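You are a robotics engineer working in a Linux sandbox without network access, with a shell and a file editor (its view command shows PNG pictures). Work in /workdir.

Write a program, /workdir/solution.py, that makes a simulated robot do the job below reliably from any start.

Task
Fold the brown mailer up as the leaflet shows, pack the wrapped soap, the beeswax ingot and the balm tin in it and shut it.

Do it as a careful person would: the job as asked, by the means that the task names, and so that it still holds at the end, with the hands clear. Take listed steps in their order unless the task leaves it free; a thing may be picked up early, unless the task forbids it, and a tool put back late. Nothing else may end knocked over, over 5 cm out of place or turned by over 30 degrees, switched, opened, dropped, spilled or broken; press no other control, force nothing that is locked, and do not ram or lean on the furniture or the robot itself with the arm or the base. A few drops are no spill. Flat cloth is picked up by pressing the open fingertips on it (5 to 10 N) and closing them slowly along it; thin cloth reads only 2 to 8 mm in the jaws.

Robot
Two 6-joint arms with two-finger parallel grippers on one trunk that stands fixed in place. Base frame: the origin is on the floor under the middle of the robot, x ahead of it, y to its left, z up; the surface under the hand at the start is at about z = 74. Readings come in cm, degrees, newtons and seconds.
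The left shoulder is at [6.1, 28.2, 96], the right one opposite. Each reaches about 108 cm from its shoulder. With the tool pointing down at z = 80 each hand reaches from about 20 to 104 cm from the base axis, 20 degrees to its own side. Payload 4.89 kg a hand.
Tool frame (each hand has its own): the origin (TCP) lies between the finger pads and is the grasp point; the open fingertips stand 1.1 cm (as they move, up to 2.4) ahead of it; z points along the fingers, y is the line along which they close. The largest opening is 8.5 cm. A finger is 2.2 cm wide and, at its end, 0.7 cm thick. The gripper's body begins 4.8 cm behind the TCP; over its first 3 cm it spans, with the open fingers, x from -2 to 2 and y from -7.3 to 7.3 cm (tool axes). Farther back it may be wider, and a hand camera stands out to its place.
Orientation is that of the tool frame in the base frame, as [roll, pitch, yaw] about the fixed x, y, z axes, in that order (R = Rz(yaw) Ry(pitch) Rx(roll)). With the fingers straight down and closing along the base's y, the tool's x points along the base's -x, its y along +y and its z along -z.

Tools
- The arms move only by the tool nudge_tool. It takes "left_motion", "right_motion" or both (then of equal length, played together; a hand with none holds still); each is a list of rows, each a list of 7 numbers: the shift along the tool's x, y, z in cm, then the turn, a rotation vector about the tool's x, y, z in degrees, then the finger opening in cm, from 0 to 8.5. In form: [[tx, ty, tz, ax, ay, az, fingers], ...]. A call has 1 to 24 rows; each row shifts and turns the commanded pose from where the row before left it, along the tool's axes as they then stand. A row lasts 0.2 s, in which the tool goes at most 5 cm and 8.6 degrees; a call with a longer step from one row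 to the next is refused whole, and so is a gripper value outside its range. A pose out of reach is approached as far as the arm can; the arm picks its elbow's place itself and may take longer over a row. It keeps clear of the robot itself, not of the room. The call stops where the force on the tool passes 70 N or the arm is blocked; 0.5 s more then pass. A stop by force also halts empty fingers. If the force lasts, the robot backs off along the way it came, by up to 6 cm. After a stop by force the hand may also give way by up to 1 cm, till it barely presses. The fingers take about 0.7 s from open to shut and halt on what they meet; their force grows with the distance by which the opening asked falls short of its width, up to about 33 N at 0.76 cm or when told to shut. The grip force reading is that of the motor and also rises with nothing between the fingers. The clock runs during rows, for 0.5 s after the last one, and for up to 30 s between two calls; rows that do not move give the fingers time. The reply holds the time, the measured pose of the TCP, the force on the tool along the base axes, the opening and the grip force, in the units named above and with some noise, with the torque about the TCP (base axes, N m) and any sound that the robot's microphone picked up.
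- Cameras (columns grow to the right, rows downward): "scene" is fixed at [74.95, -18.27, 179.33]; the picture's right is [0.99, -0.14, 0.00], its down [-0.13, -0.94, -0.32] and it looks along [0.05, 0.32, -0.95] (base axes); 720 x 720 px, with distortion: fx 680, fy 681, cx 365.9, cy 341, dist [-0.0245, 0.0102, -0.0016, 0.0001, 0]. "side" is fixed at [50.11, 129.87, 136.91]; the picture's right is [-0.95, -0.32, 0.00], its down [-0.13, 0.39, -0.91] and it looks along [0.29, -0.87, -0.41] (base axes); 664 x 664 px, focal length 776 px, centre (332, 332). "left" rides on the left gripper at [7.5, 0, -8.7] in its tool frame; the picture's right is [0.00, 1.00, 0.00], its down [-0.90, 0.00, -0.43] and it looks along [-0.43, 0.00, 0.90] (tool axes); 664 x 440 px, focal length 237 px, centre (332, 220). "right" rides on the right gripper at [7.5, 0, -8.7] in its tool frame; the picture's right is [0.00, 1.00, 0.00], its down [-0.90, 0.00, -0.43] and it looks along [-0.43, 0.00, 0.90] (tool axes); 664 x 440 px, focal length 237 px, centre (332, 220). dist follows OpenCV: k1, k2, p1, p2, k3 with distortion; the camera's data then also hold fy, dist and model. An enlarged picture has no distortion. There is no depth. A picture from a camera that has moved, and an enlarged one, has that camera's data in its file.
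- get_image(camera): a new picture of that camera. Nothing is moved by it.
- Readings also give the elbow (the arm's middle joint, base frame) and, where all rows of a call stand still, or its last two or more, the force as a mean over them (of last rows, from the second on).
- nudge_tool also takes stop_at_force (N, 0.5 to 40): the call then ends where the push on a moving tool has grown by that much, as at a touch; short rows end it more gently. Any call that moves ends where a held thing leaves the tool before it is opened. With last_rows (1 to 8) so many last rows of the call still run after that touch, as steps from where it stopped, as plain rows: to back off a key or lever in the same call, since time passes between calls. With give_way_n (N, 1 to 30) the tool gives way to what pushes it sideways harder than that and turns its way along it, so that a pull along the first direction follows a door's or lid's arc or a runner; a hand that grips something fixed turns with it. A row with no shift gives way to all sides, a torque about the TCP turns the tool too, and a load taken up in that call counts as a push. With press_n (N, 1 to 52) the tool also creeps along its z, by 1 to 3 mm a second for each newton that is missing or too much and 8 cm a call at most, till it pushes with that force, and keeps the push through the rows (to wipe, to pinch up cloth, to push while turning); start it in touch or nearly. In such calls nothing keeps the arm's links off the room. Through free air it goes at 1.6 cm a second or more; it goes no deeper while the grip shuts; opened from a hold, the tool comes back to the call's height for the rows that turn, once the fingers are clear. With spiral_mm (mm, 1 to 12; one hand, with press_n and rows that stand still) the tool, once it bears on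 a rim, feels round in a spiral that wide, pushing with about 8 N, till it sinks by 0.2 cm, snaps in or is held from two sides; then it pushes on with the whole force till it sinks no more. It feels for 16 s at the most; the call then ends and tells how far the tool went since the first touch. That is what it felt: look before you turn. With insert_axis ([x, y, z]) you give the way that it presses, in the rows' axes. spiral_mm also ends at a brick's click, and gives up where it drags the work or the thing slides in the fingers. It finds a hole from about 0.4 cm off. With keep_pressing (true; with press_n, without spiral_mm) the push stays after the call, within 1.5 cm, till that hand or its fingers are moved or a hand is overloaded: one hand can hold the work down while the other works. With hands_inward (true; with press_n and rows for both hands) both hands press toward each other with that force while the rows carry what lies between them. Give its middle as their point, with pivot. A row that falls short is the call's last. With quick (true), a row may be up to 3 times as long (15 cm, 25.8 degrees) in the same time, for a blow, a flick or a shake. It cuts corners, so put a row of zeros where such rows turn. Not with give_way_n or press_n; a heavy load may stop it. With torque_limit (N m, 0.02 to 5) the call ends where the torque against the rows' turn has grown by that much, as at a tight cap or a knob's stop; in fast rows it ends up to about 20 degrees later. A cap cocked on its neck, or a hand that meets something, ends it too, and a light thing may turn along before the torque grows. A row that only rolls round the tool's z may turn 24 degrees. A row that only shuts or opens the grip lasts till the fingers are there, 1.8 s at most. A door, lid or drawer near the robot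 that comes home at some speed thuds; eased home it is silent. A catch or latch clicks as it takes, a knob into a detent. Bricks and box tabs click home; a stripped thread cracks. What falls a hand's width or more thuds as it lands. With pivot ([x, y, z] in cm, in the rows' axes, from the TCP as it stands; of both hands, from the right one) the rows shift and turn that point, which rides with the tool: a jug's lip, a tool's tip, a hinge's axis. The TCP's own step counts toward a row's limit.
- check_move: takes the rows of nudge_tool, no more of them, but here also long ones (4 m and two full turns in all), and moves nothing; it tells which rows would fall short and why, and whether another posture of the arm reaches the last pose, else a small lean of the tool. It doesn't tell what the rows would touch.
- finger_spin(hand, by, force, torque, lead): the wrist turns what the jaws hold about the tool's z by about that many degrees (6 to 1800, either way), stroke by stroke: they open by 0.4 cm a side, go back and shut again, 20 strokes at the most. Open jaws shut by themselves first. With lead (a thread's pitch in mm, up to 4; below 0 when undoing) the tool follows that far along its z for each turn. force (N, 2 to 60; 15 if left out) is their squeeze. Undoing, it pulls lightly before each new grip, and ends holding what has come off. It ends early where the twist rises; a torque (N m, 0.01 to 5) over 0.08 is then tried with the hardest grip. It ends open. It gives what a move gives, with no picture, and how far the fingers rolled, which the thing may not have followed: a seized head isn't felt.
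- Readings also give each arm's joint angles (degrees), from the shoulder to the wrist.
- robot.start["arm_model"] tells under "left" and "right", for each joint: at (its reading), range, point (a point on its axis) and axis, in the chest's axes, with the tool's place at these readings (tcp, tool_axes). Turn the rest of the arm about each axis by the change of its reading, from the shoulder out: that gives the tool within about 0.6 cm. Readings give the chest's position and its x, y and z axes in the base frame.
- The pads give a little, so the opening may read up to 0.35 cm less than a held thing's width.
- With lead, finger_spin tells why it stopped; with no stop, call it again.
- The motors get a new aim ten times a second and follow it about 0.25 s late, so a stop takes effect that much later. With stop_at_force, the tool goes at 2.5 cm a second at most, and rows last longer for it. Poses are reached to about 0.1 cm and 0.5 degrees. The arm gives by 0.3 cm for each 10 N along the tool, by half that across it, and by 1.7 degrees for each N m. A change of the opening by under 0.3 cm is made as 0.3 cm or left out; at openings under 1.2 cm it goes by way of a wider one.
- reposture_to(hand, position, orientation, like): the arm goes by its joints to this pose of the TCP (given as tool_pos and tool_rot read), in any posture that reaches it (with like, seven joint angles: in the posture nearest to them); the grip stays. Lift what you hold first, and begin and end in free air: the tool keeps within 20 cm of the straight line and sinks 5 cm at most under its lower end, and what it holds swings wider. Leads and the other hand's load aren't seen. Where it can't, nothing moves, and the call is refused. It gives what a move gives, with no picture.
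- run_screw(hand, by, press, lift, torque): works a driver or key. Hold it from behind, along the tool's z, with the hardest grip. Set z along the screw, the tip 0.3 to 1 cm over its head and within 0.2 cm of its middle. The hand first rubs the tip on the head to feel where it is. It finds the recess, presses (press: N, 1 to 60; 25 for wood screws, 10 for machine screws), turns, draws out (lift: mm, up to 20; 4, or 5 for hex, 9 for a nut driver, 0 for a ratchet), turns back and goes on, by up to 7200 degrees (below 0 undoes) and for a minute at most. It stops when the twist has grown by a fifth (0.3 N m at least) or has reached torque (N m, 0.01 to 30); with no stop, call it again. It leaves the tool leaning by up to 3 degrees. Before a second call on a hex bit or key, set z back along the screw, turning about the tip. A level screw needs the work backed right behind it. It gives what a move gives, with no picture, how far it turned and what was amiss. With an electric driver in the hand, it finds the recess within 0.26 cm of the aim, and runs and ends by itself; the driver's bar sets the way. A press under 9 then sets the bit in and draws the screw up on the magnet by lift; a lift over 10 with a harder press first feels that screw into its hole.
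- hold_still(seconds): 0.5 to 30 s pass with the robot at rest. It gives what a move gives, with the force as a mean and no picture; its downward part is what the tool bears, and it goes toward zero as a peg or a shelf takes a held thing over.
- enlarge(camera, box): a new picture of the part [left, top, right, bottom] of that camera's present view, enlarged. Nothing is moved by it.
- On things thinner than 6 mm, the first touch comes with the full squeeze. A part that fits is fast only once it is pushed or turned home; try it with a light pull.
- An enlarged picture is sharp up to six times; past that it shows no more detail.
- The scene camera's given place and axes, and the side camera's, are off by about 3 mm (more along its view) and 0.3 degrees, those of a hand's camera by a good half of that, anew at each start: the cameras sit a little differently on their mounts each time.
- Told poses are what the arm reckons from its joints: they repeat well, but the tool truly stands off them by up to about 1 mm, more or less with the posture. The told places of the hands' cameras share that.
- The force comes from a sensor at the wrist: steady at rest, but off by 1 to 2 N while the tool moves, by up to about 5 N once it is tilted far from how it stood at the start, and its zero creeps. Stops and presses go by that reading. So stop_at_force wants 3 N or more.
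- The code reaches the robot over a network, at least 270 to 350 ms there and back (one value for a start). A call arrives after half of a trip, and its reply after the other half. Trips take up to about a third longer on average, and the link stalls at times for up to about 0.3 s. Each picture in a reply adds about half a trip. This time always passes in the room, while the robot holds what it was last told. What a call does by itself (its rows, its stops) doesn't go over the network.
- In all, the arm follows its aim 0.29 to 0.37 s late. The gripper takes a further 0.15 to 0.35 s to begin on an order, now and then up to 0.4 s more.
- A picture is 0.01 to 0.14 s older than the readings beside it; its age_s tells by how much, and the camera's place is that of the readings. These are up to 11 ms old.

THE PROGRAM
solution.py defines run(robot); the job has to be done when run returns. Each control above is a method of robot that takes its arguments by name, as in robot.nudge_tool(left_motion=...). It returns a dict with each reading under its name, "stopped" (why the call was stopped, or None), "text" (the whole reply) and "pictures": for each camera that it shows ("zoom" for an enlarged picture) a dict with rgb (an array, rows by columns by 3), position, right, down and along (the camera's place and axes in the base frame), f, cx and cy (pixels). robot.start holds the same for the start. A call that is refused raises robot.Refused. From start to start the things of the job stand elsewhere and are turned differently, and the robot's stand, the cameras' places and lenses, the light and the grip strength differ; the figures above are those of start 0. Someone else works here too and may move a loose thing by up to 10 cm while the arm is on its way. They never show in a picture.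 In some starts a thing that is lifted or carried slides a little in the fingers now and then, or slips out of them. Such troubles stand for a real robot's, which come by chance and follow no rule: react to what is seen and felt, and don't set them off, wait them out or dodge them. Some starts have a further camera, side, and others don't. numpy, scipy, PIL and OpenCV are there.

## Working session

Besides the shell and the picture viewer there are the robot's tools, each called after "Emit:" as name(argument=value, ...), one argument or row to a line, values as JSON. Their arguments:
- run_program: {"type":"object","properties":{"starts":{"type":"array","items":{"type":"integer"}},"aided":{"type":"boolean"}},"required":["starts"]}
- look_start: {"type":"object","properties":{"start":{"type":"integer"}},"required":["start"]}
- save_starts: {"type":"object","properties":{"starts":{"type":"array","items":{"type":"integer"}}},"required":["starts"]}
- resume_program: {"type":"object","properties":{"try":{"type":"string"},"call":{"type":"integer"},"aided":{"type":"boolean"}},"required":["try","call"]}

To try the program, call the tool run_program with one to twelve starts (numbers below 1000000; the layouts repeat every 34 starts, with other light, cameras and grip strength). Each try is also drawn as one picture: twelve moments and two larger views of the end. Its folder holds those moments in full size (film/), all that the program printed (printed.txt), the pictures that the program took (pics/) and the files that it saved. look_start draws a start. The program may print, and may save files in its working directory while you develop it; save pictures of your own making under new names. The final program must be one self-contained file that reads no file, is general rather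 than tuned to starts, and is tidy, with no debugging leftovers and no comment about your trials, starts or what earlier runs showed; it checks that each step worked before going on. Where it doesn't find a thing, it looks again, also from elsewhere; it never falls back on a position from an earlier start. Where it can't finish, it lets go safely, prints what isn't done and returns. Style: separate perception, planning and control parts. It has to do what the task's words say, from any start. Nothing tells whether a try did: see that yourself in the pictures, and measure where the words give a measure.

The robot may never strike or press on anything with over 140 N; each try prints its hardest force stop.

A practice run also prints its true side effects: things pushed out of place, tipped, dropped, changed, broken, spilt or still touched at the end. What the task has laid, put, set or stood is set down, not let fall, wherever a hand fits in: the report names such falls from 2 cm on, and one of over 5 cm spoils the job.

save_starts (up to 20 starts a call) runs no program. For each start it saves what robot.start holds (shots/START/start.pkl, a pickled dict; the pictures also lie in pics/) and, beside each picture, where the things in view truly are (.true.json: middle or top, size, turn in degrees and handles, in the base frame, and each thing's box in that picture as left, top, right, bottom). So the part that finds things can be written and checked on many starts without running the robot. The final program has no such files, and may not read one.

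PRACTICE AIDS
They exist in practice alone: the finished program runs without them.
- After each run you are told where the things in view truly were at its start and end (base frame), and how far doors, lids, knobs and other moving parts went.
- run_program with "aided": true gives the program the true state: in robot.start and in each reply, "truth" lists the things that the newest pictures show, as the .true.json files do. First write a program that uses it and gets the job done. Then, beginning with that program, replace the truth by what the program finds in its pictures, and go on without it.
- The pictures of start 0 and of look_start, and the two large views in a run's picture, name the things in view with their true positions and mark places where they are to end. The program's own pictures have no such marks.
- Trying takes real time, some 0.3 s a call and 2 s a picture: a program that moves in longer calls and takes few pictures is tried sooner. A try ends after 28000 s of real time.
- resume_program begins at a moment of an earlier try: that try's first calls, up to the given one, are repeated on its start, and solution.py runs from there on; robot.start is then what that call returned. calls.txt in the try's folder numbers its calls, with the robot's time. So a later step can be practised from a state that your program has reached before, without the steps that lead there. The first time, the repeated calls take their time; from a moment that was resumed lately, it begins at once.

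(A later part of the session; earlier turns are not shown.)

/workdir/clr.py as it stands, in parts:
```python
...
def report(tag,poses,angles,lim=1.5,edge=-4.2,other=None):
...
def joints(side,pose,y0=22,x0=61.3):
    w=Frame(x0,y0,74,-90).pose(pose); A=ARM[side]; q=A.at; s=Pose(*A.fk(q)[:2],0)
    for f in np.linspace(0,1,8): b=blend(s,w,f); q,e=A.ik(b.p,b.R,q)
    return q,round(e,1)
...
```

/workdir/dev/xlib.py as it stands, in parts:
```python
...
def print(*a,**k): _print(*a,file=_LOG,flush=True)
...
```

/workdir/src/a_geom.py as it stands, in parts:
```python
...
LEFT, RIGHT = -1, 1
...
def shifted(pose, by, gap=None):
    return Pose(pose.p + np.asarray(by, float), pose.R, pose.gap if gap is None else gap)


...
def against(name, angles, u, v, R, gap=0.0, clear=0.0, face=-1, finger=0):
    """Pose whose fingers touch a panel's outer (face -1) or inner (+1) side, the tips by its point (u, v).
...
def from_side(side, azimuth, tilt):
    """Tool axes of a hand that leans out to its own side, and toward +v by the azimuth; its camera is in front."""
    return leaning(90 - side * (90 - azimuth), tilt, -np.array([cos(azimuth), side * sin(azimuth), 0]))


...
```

View /workdir/runs/045_start12/film.png

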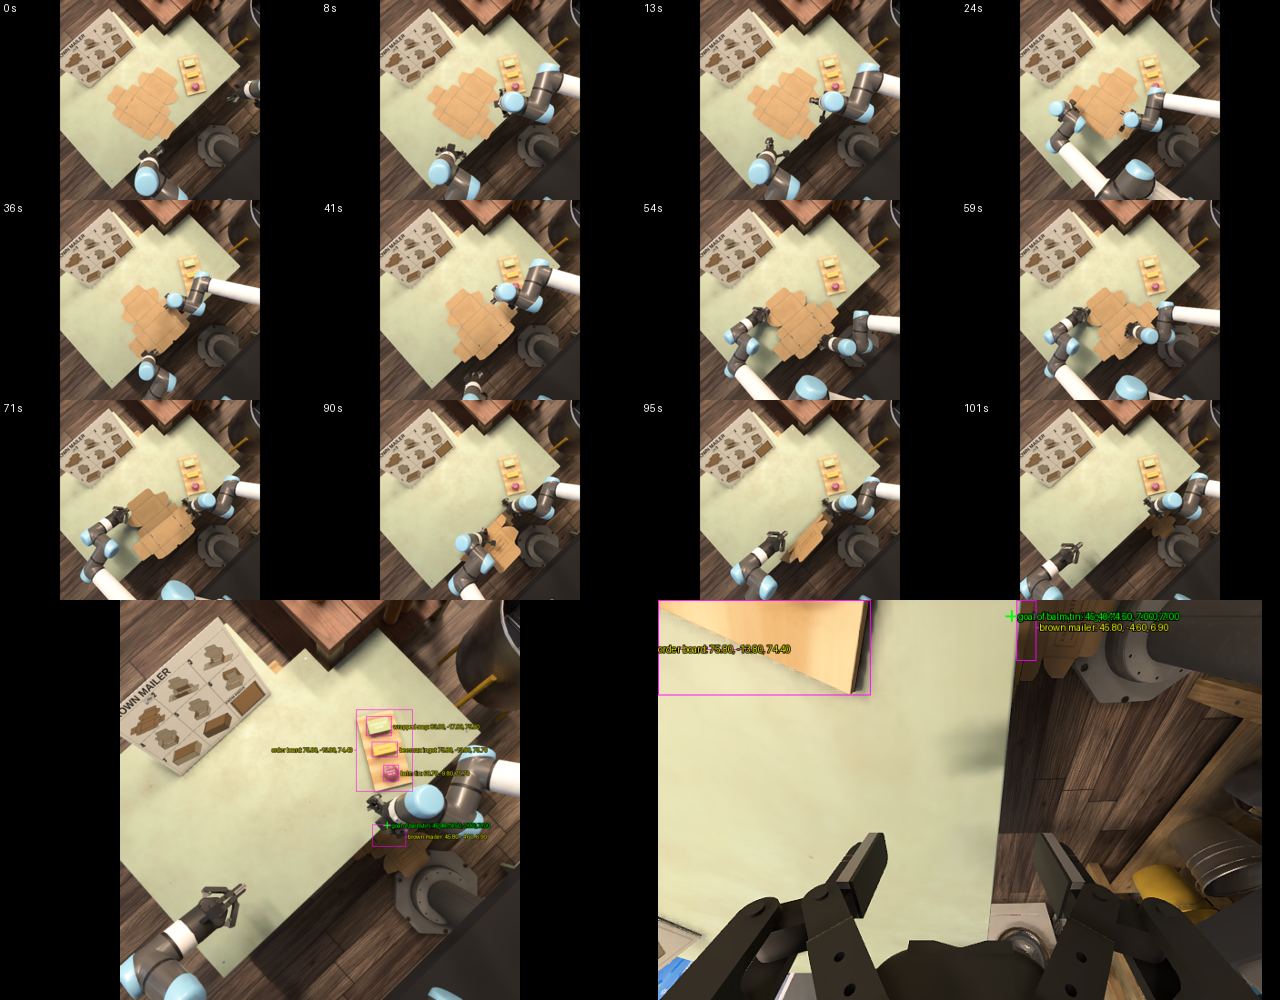

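```bash
cd /workdir; cat > /tmp/w.py <<'E'
exec(open('/workdir/clr.py').read())
exec(open('/workdir/src/c_plan.py').read())
import itertools
def rf(a,u,az,tilt): return against("front", {"front": a}, u, np.interp(a, (0, 30), (-12.4, -11.6)), from_side(RIGHT, az, tilt))
for u,az,tilt in [(2.8,-50,60),(7,-50,60),(7,-42,60),(7,-36,60),(6,-42,66),(7,-42,70),(7,-36,70),(8,-40,66),(7,-42,50)]:
    As=(0,10,25,45,70,100,125,147)
    P=[rf(a,u,az,tilt) for a in As]; A=[{'front':a,'back':79} for a in As]
    report(f'{u,az,tilt}',P,A,1.6,edge=-3.5)
    st=shifted(rf(-14,u,az,tilt),(0,-2.6,0))
    print('    pans',[round(joints(RIGHT,p,33,60.5)[0][0],1) for p in [st,P[0],P[3],P[5],P[7]]], joints(RIGHT,st,33,60.5), joints(RIGHT,st,22,60.5))
E
python3 /tmp/w.py | sed 's/np.float64//g'
```

```text
(2.8, -50, 60) pad-front -0.1@0; link-front 0.1@0
    pans [(55.9), (54.5), (53.4), (50.2), (47.6)] (array([ 55.9,  69.3,  87.7, 216. , 103.8,  98.1]), (0.0)) (array([ 49. ,  65.5, 105.5, 230.7,  97.8,  94.5]), (0.0))
(7, -50, 60) pad-front -0.1@0; link-front 0.1@0; link-Rfront ear 0.8@0; pad-Rfront ear 0.8@2
    pans [(53.6), (52.1), (50.9), (47.6), (44.9)] (array([ 53.6,  67.5,  94.9, 221.7, 101.7,  96.9]), (0.0)) (array([ 45.5,  65. , 111.5, 236.3,  94.8,  92.8]), (0.0))
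(7, -42, 60) pad-front -0.1@1; link-front -0.1@0; link-Rfront ear 0.2@0; pad-Rfront ear 0.5@0
    pans [(50.2), (48.9), (47.7), (44.6), (42.0)] (array([ 50.2,  67.3,  96.6, 224. ,  91.9,  91.1]), (0.0)) (array([ 41.5,  65.1, 112.7, 237.7,  84.3,  86.7]), (0.0))
(7, -36, 60) link-front -0.1@2; link-Rfront ear -0.1@0; pad-front -0.1@0; pad-Rfront ear 0.2@0
    pans [(47.7), (46.4), (45.3), (42.3), (39.8)] (array([ 47.7,  67. ,  97.6, 224.5,  84.6,  86.9]), (0.0)) (array([ 38.5,  64.9, 113.4, 237.3,  76.6,  82.1]), (0.0))
(6, -42, 66) pad-front -0.1@3; link-front -0.0@0; link-Rfront ear 0.4@0; pad-Rfront ear 1.2@2
    pans [(51.0), (49.6), (48.4), (45.2), (42.6)] (array([ 51. ,  71. ,  93.6, 230.5,  92.8,  91.2]), (0.0)) (array([ 42.3,  69. , 109.8, 244.6,  84.8,  87.7]), (0.0))
(7, -42, 70) pad-front -0.1@1; link-front 0.0@2; link-Rfront ear 0.4@1; pad-Rfront ear 0.5@2
    pans [(50.5), (48.9), (47.7), (44.4), (41.8)] (array([ 50.5,  72.8,  93.9, 236.7,  92.3,  90.8]), (0.0)) (array([ 41.3,  71.3, 109.7, 251. ,  83.7,  87.7]), (0.0))
(7, -36, 70) pad-front -0.1@0; link-Rfront ear -0.1@0; link-front -0.1@0; pad-Rfront ear 0.2@0; link-Router 1.4@7
    pans [(47.6), (46.1), (45.0), (41.8), (39.3)] (array([ 47.6,  72.5,  95. , 237.4,  84. ,  87.8]), (0.0)) (array([ 37.9,  71.2, 110.4, 250.9,  74.9,  84.4]), (0.0))
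(8, -40, 66) pad-Rfront ear -0.1@2; link-front -0.1@1; pad-front -0.1@0; link-Rfront ear 0.1@0
    pans [(48.9), (47.3), (46.1), (42.9), (40.3)] (array([ 48.9,  69.2,  97.9, 233.2,  89. ,  89.6]), (0.0)) (array([ 39.4,  67.8, 113.5, 246.9,  80.3,  85.6]), (0.0))
(7, -42, 50) pad-front -0.1@1; link-front -0.1@0; link-Rfront ear -0.1@0; pad-Rfront ear 0.5@0
    pans [(50.1), (48.8), (47.9), (44.8), (42.2)] (array([ 50.1,  62.1,  97.4, 209.5,  91.6,  91.3]), (0.0)) (array([ 41.7,  58.8, 113.8, 222.4,  85.2,  86. ]), (0.0))
```

```bash
cd /workdir; ls; ls src; wc -l src/*.py; cat mk
```

```text
clr.py
dev
geo.py
kin.py
lay.py
layouts.json
lg
mk
mont.py
ortho.py
pics
runs
shots
solution.py
src
start0
a_geom.py
b_ctrl.py
c_plan.py
e30.py
old
x_dev.py
y_steps.py
z_run.py
  242 src/a_geom.py
   84 src/b_ctrl.py
  119 src/c_plan.py
   25 src/e30.py
   61 src/x_dev.py
  342 src/y_steps.py
    8 src/z_run.py
  881 total
#!/bin/bash
cd /workdir/src; cat a_geom.py c_plan.py b_ctrl.py x_dev.py y_steps.py $1.py z_run.py > ../solution.py; cd ..; python3 -m py_compile solution.py && rm -rf __pycache__
```

```bash
cd /workdir; cat src/a_geom.py src/c_plan.py
```

```text
import re
from collections import namedtuple

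import cv2
import numpy as np
from scipy import ndimage, optimize
from scipy.spatial.transform import Rotation

# ============================================================================
# Geometry (cm, degrees)
# ============================================================================
# Box frame: origin on the table under the middle of the mailer's floor,
# u to the right, v toward the lid, z up.

U, V, UP = np.eye(3)
LEFT, RIGHT = -1, 1
HAND = {LEFT: "left", RIGHT: "right"}
SIDES = (LEFT, RIGHT)

Pose = namedtuple("Pose", "p R gap")


def sin(deg):
    return np.sin(np.radians(deg))


def cos(deg):
    return np.cos(np.radians(deg))


def unit(vec):
    vec = np.asarray(vec, float)
    return vec / np.linalg.norm(vec)


def wrap(deg, period=360):
    return (deg + period / 2) % period - period / 2


def rot(axis, deg):
    x, y, z = unit(axis)
    K = np.array([[0, -z, y], [z, 0, -x], [-y, x, 0]])
    return np.eye(3) + sin(deg) * K + (1 - cos(deg)) * K @ K


def turn_between(R0, R1):
    """Rotation vector in degrees, in the axes of R0, that leads to R1."""
    return Rotation.from_matrix(R0.T @ R1).as_rotvec(degrees=True)


DOWNWARD = np.diag([-1.0, 1.0, -1.0])  # tool axes of a hand that points down, its camera toward the robot


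def lean_and_roll(R):
    """A hand's turn from DOWNWARD: a lean (a rotation vector) after a roll about its own axis, in radians."""
    axis = np.cross(-UP, R[:, 2])
    lean = axis / max(np.linalg.norm(axis), 1e-9) * np.arccos(np.clip(-R[2, 2], -1, 1))
    rolled = (Rotation.from_rotvec(lean).as_matrix() @ DOWNWARD).T @ R
    return np.append(lean, np.arctan2(rolled[1, 0], rolled[0, 0]))


def blend(a, b, share):
    """A pose between two in the base frame; the hand rolls the way that keeps the wrist off its stop."""
    turn = (1 - share) * lean_and_roll(a.R) + share * lean_and_roll(b.R)
    R = Rotation.from_rotvec(turn[:3]).as_matrix() @ DOWNWARD @ rot(UP, np.degrees(turn[3]))
    return Pose(a.p + share * (b.p - a.p), R, a.gap + share * (b.gap - a.gap))


def angle_between(a, b):
    """An upper bound on how far the hand turns, in degrees, as it blends from one pose to the other."""
    change = lean_and_roll(b.R) - lean_and_roll(a.R)
    return np.degrees(np.linalg.norm(change[:3]) + abs(change[3]))


def shifted(pose, by, gap=None):
    return Pose(pose.p + np.asarray(by, float), pose.R, pose.gap if gap is None else gap)


def sweep(start, end, step):
    return np.linspace(start, end, 1 + max(1, int(np.ceil(abs(end - start) / step))))


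class Frame:
    """A place and a turn about the vertical."""

    def __init__(self, x, y, z, yaw):
        self.origin, self.yaw, self.R = np.array([x, y, z], float), yaw, rot(UP, yaw)

    def to_world(self, points):
        return np.asarray(points, float) @ self.R.T + self.origin

    def to_local(self, points):
        return (np.asarray(points, float) - self.origin) @ self.R

    def pose(self, local):
        return Pose(self.to_world(local.p), self.R @ local.R, local.gap)

    def local_pose(self, pose):
        return Pose(self.to_local(pose.p), self.R.T @ pose.R, pose.gap)


def inside(polygon, points):
    """Which of the 2-D points lie in the polygon."""
    x, y = points[:, :1], points[:, 1:2]
    (x0, y0), (x1, y1) = polygon.T, np.roll(polygon, -1, 0).T
    crossing = ((y0 > y) != (y1 > y)) & (x < x0 + (y - y0) * (x1 - x0) / np.where(y1 == y0, 1, y1 - y0))
    return crossing.sum(1) % 2 == 1


def along_outline(corners, spacing, closed=True):
    corners = np.asarray(corners, float)
    ends = np.roll(corners, -1, 0) if closed else corners[1:]
    return np.vstack([np.linspace(a, b, 2 + int(np.linalg.norm(b - a) / spacing)) for a, b in zip(corners, ends)])


# ---------------------------------------------------------------- the mailer

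CARD = 0.3
Panel = namedtuple("Panel", "parent hinge axis outline")


def _both_halves(right_half):
    return list(right_half) + [(-u, v) for u, v in reversed(right_half)]


def _mailer_panels():
    notch = [(1.05, -13.1), (0.9, -12.55), (0.5, -12.15)]
    ear = [(10, 6.6), (15.4, 6.6), (15.75, 6.95), (15.75, 11.3), (13.3, 12.8), (10, 12.9)]
    wing = [(9.2, 13.4), (10.4, 13.65), (11.6, 14.25), (12.7, 15.3), (13.9, 16.9), (14.95, 18.5),
            (14.95, 22.8), (9.2, 24.9)]
    inner = [(17.81, -6.1), (24.23, -5.75), (24.23, 5.75), (17.81, 6.1)]
    table = {
        "floor": (None, (0, 0), U, _both_halves([(10.32, -6.4), (10.32, 6.4)])),
        "front": ("floor", (0, -6.4), -U, _both_halves([(10, -6.4), (10, -13.1)] + notch)),
        "back": ("floor", (0, 6.4), U, _both_halves([(10, 6.4), (10, 13.2)])),
        "lid": ("back", (0, 13.2), U, _both_halves([(9.2, 13.2), (9.2, 25.64)])),
        "flap": ("lid", (0, 25.64), U, _both_halves([(8.7, 25.64), (8.7, 30.1), (8.2, 31.3), (7.0, 31.8)])),
    }
    for s in SIDES:
        for name, parent, hinge_u, outline in (
                ("front ear", "front", 10, [(u, -v) for u, v in ear]),
                ("back ear", "back", 10, ear),
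                ("outer", "floor", 10.32, [(10.32, -6.45), (17.13, -6.45), (17.13, 6.45), (10.32, 6.45)]),
                ("top", ("outer", s), 17.13, [(17.13, -6.1), (17.81, -6.1), (17.81, 6.1), (17.13, 6.1)]),
                ("inner", ("top", s), 17.81, inner),
                ("wing", "lid", 9.2, wing)):
            table[name, s] = (parent, (s * hinge_u, 0), -s * V, [(s * u, v) for u, v in outline])
    return {name: Panel(parent, np.array([*hinge, CARD / 2]), axis, np.array(outline, float))
            for name, (parent, hinge, axis, outline) in table.items()}


PANELS = _mailer_panels()


def panel_motion(name, angles):
    """(R, t) that carries points of the flat blank to where the folded panel has them."""
    panel = PANELS[name]
    if panel.parent is None:
        return np.eye(3), np.zeros(3)
    R, t = panel_motion(panel.parent, angles)
    fold = rot(panel.axis, angles.get(name, 0))
    return R @ fold, t + R @ (panel.hinge - fold @ panel.hinge)


def panel_point(name, angles, u, v, z=CARD / 2):
    R, t = panel_motion(name, angles)
    return R @ [u, v, z] + t


# --------------------------------------------------------------- the gripper

OPEN = 8.5
PAD_HALF_WIDTH, PAD_THICKNESS, PAD_LENGTH = 1.1, 0.6, 3.7


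def tip_reach(gap):
    """How far the fingertips stand ahead of the TCP; they swing forward as they close."""
    return np.sqrt(5.749 ** 2 - (gap / 2 - 0.57) ** 2) - 3.3


def finger_points(gap):
    """Points on the edges of both pads, in tool axes, from midway between the fingertips."""
    edges = [np.linspace((x, s * y, 0), (x, s * y, -PAD_LENGTH), 38)
             for s in SIDES for x in (-PAD_HALF_WIDTH, PAD_HALF_WIDTH) for y in (gap / 2, gap / 2 + PAD_THICKNESS)]
    return np.vstack(edges)


def leaning(azimuth=0, tilt=0, closing=-U):
    """Tool axes, in the box frame, of a hand whose wrist leans by tilt toward the azimuth (0 is +u).

    The fingers close as nearly along `closing` as they can: -U puts the camera on the -v side,
    -V on the +u side and V on the -u side.
    """
    z = -np.array([sin(tilt) * cos(azimuth), sin(tilt) * sin(azimuth), cos(tilt)])
    y = unit(closing - z * (closing @ z))
    return np.column_stack([np.cross(y, z), y, z])


def tip_at(point, R, gap=0.0):
    return Pose(np.asarray(point, float) - R[:, 2] * tip_reach(gap), R, gap)


def tip_of(pose):
    return pose.p + pose.R[:, 2] * tip_reach(pose.gap)


def standing_at(u, v, z, R, gap=0.0):
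    """Pose with the fingertips over (u, v) and their lowest corner at height z."""
    return tip_at([u, v, z - (finger_points(gap) @ R[2]).min()], R, gap)


def against(name, angles, u, v, R, gap=0.0, clear=0.0, face=-1, finger=0):
    """Pose whose fingers touch a panel's outer (face -1) or inner (+1) side, the tips by its point (u, v).

    With `finger` (the sign of its y in tool axes), that finger alone does so.
    """
    Rp, t = panel_motion(name, angles)
    offset = V * finger * gap / 2
    points = finger_points(gap)
    points = (points[points[:, 1] * finger >= 0] - offset) @ (Rp.T @ R).T + [u, v, 0]
    over = points[inside(PANELS[name].outline, points), 2]
    height = -over.max() - clear if face < 0 else CARD - over.min() + clear
    return tip_at(Rp @ [u, v, height] + t - R @ offset, R, gap)


def from_side(side, azimuth, tilt):
    """Tool axes of a hand that leans out to its own side, and toward +v by the azimuth; its camera is in front."""
    return leaning(90 - side * (90 - azimuth), tilt, -np.array([cos(azimuth), side * sin(azimuth), 0]))


def gripping(name, angles, u, v, away, camera, gap=0.0):
    """Pose whose fingertips pinch a panel at its point (u, v).

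    `away` points from there to the wrist and `camera` to the camera's side, both as on the flat blank.
    """
    z = -unit(away)
    x = unit(camera - z * (camera @ z))
    Rp, t = panel_motion(name, angles)
    return tip_at(Rp @ [u, v, CARD / 2] + t, Rp @ np.column_stack([x, np.cross(z, x), z]), gap)


TRAY = {"front": 89, "back": 89, **{(name, s): 90 for s in SIDES for name in ("front ear", "back ear", "outer", "top", "inner")}}


# ============================================================================
# Planning: poses of the hands, in the box frame
# ============================================================================

def caging(s, way, clear, z):
    """Closed hand in the corner between an ear and a side strip; `way` picks the diagonal."""
    return standing_at(s * (15.75 + PAD_THICKNESS + clear), s * way * (6.45 + PAD_HALF_WIDTH + clear), z, leaning())


def seesaw(z):
    """Hand over the front wall, which overhangs the table: pressing it down lifts the far end of the blank."""
    return standing_at(3, -10.8, z, leaning(-30, 20))


def under_flap(u, z):
    return standing_at(u, 27.7, z, leaning(180, 50, -V))


def raising_back(a):
    azimuth, tilt = np.interp(a, (90, 120), (180, 130)), np.interp(a, (90, 120), (50, 25))
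    u, v = np.interp(a, (120, 134), (-7, -1)), np.interp(a, (120, 134), (27.7, 18))
    return against("flap" if v > 25.64 else "lid", {"back": a, "lid": np.interp(v, (16, 27), (2, 8))}, u, v,
                   leaning(azimuth, tilt, rot(UP, azimuth) @ V))


def raising_front(a):
    return against("front", {"front": a}, 2.8, np.interp(a, (0, 30), (-12.4, -11.6)), from_side(RIGHT, -50, 60))


def turning_ear(s, ear, a):
    way, azimuths = (-1, (-35, -22, -10, 12)) if ear == "front ear" else (1, (38, 8, -18, -28))
    return against((ear, s), {"front": 83, "back": 83, (ear, s): a}, s * 14.3, way * 9.6,
                   from_side(s, np.interp(a, (-15, 25, 70, 150), azimuths), 59))


def diagonal(s):
    return leaning(0, 0, rot(UP, s * 45) @ -U)


def lifting(s, a, edge):
    """Hand under the part of a side strip that overhangs the table's edge (at v = edge), raised by a."""
    v = edge - 0.3 - (finger_points(0) @ from_side(s, -20, 60)[1]).max() + np.interp(a, (13, 30), (0, 0.6))
    return against(("inner", s), {("outer", s): a}, s * np.interp(a, (5, 25), (23.0, 22.6)), v,
                   from_side(s, np.interp(a, (25, 80), (-20, -12)), np.interp(a, (25, 84), (60, 28))))


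def rolling(s, b):
    """Open hand whose inner finger has turned the inner wall by b while the other comes down outside."""
    angles = {("outer", s): np.interp(b, (-70, -10, 20, 90, 135), (26, 86, 96, 96, 90)),
              ("top", s): np.clip(b, 0, 90), ("inner", s): max(b - 90, 0)}
    finger = panel_point(("inner", s), angles, s * np.interp(b, (90, 150), (22.6, 23.0)), 1.5, -0.33)
    tilt = np.interp(b, (-60, 0, 60, 100, 140), (50, 25, 18, 12, 0))
    R = rot(U, 25) @ from_side(s, 0, tilt)
    if b > 90:
        outside = np.interp(b, (90, 110, 140), (13.5, 12.5, 10.5))
        gap = np.clip((outside - s * finger[0] - 0.33) / cos(tilt), 0, OPEN)
    else:
        gap = np.interp(b, (-25, 0), (0, OPEN))
    return tip_at(finger - s * R[:, 1] * (0.33 + gap / 2), R, gap)


def on_ears(s, z, gap):
    """Hand that lies across both ears of a side, its fingers' lower edges at height z over them."""
    R = leaning(90 - s * 94, 78, rot(UP, -s * 4) @ (s * V))
    return tip_at(np.array([s * 10.4, 0, z]) + R[:, 2] * 0.8 + R[:, 0] * PAD_HALF_WIDTH, R, gap)


def astride(s, z, gap, offset=0.0, tilt=0):
    """Hand astride a side wall, leaning toward the front, the lowest corner of its fingertips at height z."""
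    upright = standing_at(s * (9.98 + offset), 1.5, z, rot(U, 25) @ from_side(s, 0, 0), gap)
    return Pose(upright.p, rot(V, s * tilt) @ upright.R, gap)


def holding_wall(s, z=4.0, gap=0.9):
    """Hand that pinches the front part of a side wall."""
    return standing_at(s * 9.98, -2.5, z, rot(U, 25) @ from_side(s, 0, 0), gap)


def packing(u, v, z, gap=0.0, lean=20):
    """Hand that closes along u and leans to the front, clear of the upright lid."""
    return standing_at(u, v, z, leaning(-90, lean), gap)


def folding_wing(s, a):
    """Hand whose front finger has turned a wing by a, while the other finger backs up the lid."""
    name, angles = ("wing", s), {**TRAY, ("wing", s): a}
    R = leaning(90 - s * 90, 62, -s * V)
    Rp, t = panel_motion(name, angles)
    finger = np.array([(x, y, z) for x in (-PAD_HALF_WIDTH, PAD_HALF_WIDTH)
                       for y in (0, s * PAD_THICKNESS) for z in (0, -1.0)]) @ R.T
    spot = Rp @ [s * 13.5, 19.8, 0] + t - Rp[:, 2] * (finger @ Rp[:, 2]).max()
    behind = panel_point("lid", angles, 0, 19.8, 0)[1] + np.interp(a, (90, 130), (1.0, 0.1))
    gap = max(behind - spot[1], 0)
    return tip_at(spot + V * gap / 2, R, gap)


def folding_flap(a, gap=0.0, back=0.0):
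    away = np.array([-sin(20), cos(20), 0])
    return gripping("flap", {**TRAY, "flap": a}, -2 + back * away[0], 28.3 + back * away[1], away, -U, gap)


def backstop():
    """Closed hand behind the back wall, so that the box does not slide while the flap is tucked."""
    return against("back", {"back": 91}, 7.0, 11.2, from_side(RIGHT, 15, 58), clear=-0.1)


OVER_LID = leaning(-100, 22, V)


def tucking(lid, flap, clear=0.0):
    """Hand astride the lid's front edge: its front finger turns the flap in, the other follows the lid."""
    return against("flap", {"back": 91, "lid": lid, "flap": flap}, 1.0, 29.3, OVER_LID, 4.8, clear, finger=-1)


def shutting(lid, clear=0.0):
    """Open hand whose rear finger bears on the lid."""
    return against("lid", {"back": 90, "lid": lid}, 1.0, 22.3, OVER_LID, OPEN, clear, finger=1)
```

```bash
cd /workdir; cat src/b_ctrl.py src/x_dev.py src/e30.py src/z_run.py
```

```text
# ============================================================================
# Control
# ============================================================================

class Failure(Exception):
    """A step could not be done."""


class Arms:
    """Moves both hands through absolute poses, keeping account of what was commanded."""

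    MAX_ROWS = 24
    TOUCH, GRIP_EMPTY = "as much as was asked", "held thing left the tool"

    def __init__(self, robot):
        self.robot, self.reading = robot, robot.start
        self.commanded = {s: self.measured(s)._replace(gap=float(np.clip(self.gap(s), 0, OPEN))) for s in SIDES}

    def gap(self, side):
        return self.reading[HAND[side] + "_finger_gap"]

    def force(self, side):
        return np.array(self.reading[HAND[side] + "_contact_force"])

    def measured(self, side):
        R = Rotation.from_euler("xyz", self.reading[HAND[side] + "_tool_rot"], degrees=True).as_matrix()
        return Pose(np.array(self.reading[HAND[side] + "_tool_pos"], float), R, self.gap(side))

    def move(self, paths, speed=4.5, turn=8.0, **options):
        """Play the paths ({side: poses}) together. True if a touch that was asked for ended them."""
        steps = self._steps(paths, speed, turn)
        while steps:
            stopped = self._play(steps[:self.MAX_ROWS], options)
            if not stopped:
                steps = steps[self.MAX_ROWS:]
            elif self.TOUCH in stopped:
                return True
            elif self.GRIP_EMPTY in stopped:
                # Fingers that were pressed apart on the card spring together as they lift: go on from here.
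                row = int(re.search(r"row (\d+)", stopped).group(1))
                rest = steps[min(row, len(steps)) - 1:]
                steps = self._steps({s: [step[s] for step in rest] for s in paths}, speed, turn)
            else:
                raise Failure("the arm was stopped: " + stopped)
        return False

    def _steps(self, paths, speed, turn):
        steps, now = [], {s: self.commanded[s] for s in paths}
        for i in range(max(map(len, paths.values()))):
            goal = {s: path[min(i, len(path) - 1)] for s, path in paths.items()}
            need = max(max(np.linalg.norm(goal[s].p - now[s].p) / speed,
                           angle_between(now[s], goal[s]) / turn) for s in paths)
            count = max(1, int(np.ceil(need - 1e-6)))
            steps += [{s: blend(now[s], goal[s], k / count) for s in paths} for k in range(1, count + 1)]
            now = goal
        return steps

    def _play(self, steps, options):
        tracks = {s: [self.commanded[s]] + [step[s] for step in steps] for s in steps[0]}
        rows = {HAND[s] + "_motion": [[*map(float, a.R.T @ (b.p - a.p)), *map(float, turn_between(a.R, b.R)),
                                       float(np.clip(b.gap, 0, OPEN))] for a, b in zip(track, track[1:])]
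                for s, track in tracks.items()}
        self.reading = self.robot.nudge_tool(**rows, **options)
        stopped = self.reading["stopped"]
        for s, track in tracks.items():
            if not stopped:
                self.commanded[s] = track[-1]
            elif self.TOUCH in stopped:
                self.commanded[s] = self._nearest(track, self.measured(s).p)
            else:
                self.commanded[s] = self.measured(s)._replace(gap=track[0].gap)
        if "out of reach" in self.reading["text"]:
            raise Failure("a pose was out of reach")
        return stopped

    @staticmethod
    def _nearest(track, point):
        options = []
        for a, b in zip(track, track[1:]):
            step = b.p - a.p
            options.append(blend(a, b, np.clip((point - a.p) @ step / (step @ step + 1e-12), 0, 1)))
        return min(options, key=lambda pose: np.linalg.norm(pose.p - point))


# ---- development only ----
import time
np.set_printoptions(precision=2, suppress=True, linewidth=200)
_LOG=open('log.txt','w')
def log(*a): print(*a,file=_LOG,flush=True)
TRUE={'front wall':'front','back wall':'back','lid':'lid','tuck flap':'flap'}
for _s in SIDES:
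    for _k,_n in (('front ear','front ear'),('back ear','back ear'),('outer wall','outer'),('wall top','top'),('inner wall','inner'),('lid wing','wing')): TRUE[HAND[_s]+' '+_k]=(_n,_s)
def short(k): return k if isinstance(k,str) else 'LR'[k[1]>0]+k[0].replace('front ','f').replace('back ','b')
class Spy:
    """wraps the robot: logs calls, gathers truth"""
    def __init__(s,r):
        s._r=r; s.start=r.start; s.Refused=r.Refused; s.n=0; s.T={}; s.fresh={}; s.note(r.start); s.tag=''; s.job=None; s.cams={}; s.quiet=False; s.npics=0
    def note(s,r):
        if r.get('truth'):
            s.fresh={t['name']:t for t in r['truth']}; s.T.update(s.fresh)
    def angles(s,src=None):
        return {TRUE[k[13:]]:t['now'] for k,t in (src or s.fresh).items() if k[13:] in TRUE and 'now' in t}
    def __getattr__(s,name):
        def call(**kw):
            r=getattr(s._r,name)(**kw); s.n+=1; s.note(r)
            o=f'[{s.n}] {s.tag}'; s.tag=''
            if name in ('get_image','enlarge'):
                s.npics+=1
                if s.quiet: return r
                m=s.fresh.get('brown mailer')
                o+=f" LOOK {kw['camera']} {m and (m['centre'],m['yaw'],m['tilt'])} "+' '.join(f'{short(k)}={v}' for k,v in s.angles().items() if abs(v)>0.6) if r.get('truth') else f" LOOK {kw['camera']}"
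            elif name in ('nudge_tool','hold_still'):
                st=r['stopped'] or ''
                o+=f" t={r['clock']} {'TOUCH' if 'as much as was asked' in st else st}"
                f=getattr(s.job,'frame',None) or Frame(0,0,0,0)
                for h in ('left','right'):
                    F=np.array(r[h+'_contact_force'])
                    if h+'_motion' in kw or np.linalg.norm(F)>4:
                        R=Rotation.from_euler('xyz',r[h+'_tool_rot'],degrees=True).as_matrix(); g=r[h+'_finger_gap']
                        o+=f" | {h[0]} {f.to_local(tip_of(Pose(np.array(r[h+'_tool_pos']),R,g)))} F{np.round(F@f.R,1)} g{g}/{r[h+'_gripper_force']:.0f} p{r[h+'_joint angles'][0]:.0f}"
                ex=[l for l in r['text'].split('\n') if not l.startswith(('left_','right_','clock','chest','stopped')) and 'joints allow' not in l]
                if ex and name=='nudge_tool': o+=' '+str(ex)
            else: o+=' '+name+' '+r['text'][:100]
            log(o)
            return r
        return call
    def true_frame(s):
        m=s.T['brown mailer']; ref={'':(0,0),' front wall':(0,-6.4),' back wall':(0,6.4),' left outer wall':(-10.32,0),' right outer wall':(10.32,0)}
        A=[];Q=[]
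        for k,v in ref.items():
            t=s.fresh.get('brown mailer'+k)
            if t: A.append(v); Q.append((t.get('pivot') or t['centre'])[:2])
        yaw=m['yaw']; c=complex(*m['centre'][:2])
        if len(A)>=3:
            A=np.array(A)@[1,1j]; Q=np.array(Q)@[1,1j]; y2=np.degrees(np.angle(((Q-Q.mean())*np.conj(A-A.mean())).sum()))
            yaw=yaw+np.clip(wrap(y2-yaw),-0.5,0.5); c=Q.mean()-np.exp(1j*np.radians(yaw))*A.mean()
        return Frame(c.real,c.imag,74.0,yaw)
    def zoom(s,cam,P,size,tag=''):
        if cam not in s.cams: s.cams[cam]=(s.start.get('pictures') or {}).get(cam) or s.get_image(camera=cam)['pictures'][cam]
        c=s.cams[cam]; d=np.asarray(P)-c['position']; z=d@c['along']
        x=c['f']*(d@c['right'])/z+c['cx']; y=c['f']*(d@c['down'])/z+c['cy']; r=c['f']*size/z/2
        H,W=c['rgb'].shape[:2]; x=np.clip(x,r,W-r); y=np.clip(y,r,H-r); s.tag=tag
        return s.enlarge(camera=cam,box=[int(x-r),int(y-r),int(x+r),int(y+r)])
def main(j):
    j.survey()
    goal=j.station()
    for k in range(6):
        j.place(goal)
        if np.abs(j.frame.origin-goal.origin).max()<.6 and abs(j.frame.yaw+90)<2: break
    else: raise Failure('not placed')
    j.back_wall()
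    if j.angles['back']<60: raise Failure('back')
    j.front_wall()
    if j.angles['front']<60: raise Failure('front')
    j.ears(LEFT)
    j.ears(RIGHT)
    j.go({LEFT:[tip_at((-24,-6,14),leaning())]})
    for s in (RIGHT,LEFT):
        j.side_wall(s,s==RIGHT)
        j.roll_over(s,s==RIGHT)
    j.slide(LEFT,Frame(69.5,min(goal.origin[1],24),74,-90))
    j.pack()
    j.wing(RIGHT)
    j.free_wall(LEFT)
    j.wing(LEFT)
    j.flap()
    j.tuck()
    print('DONE')
def run(robot):
    import traceback
    spy=Spy(robot); j=Job(spy); spy.job=j
    try: main(j)
    except Failure as e:
        log('FAIL',e,j.arms.reading['text']); print('FAIL',e); spy.get_image(camera='scene'); spy.get_image(camera='side')
    except Exception as e:
        log(traceback.format_exc()); print('CRASH',repr(e))
```

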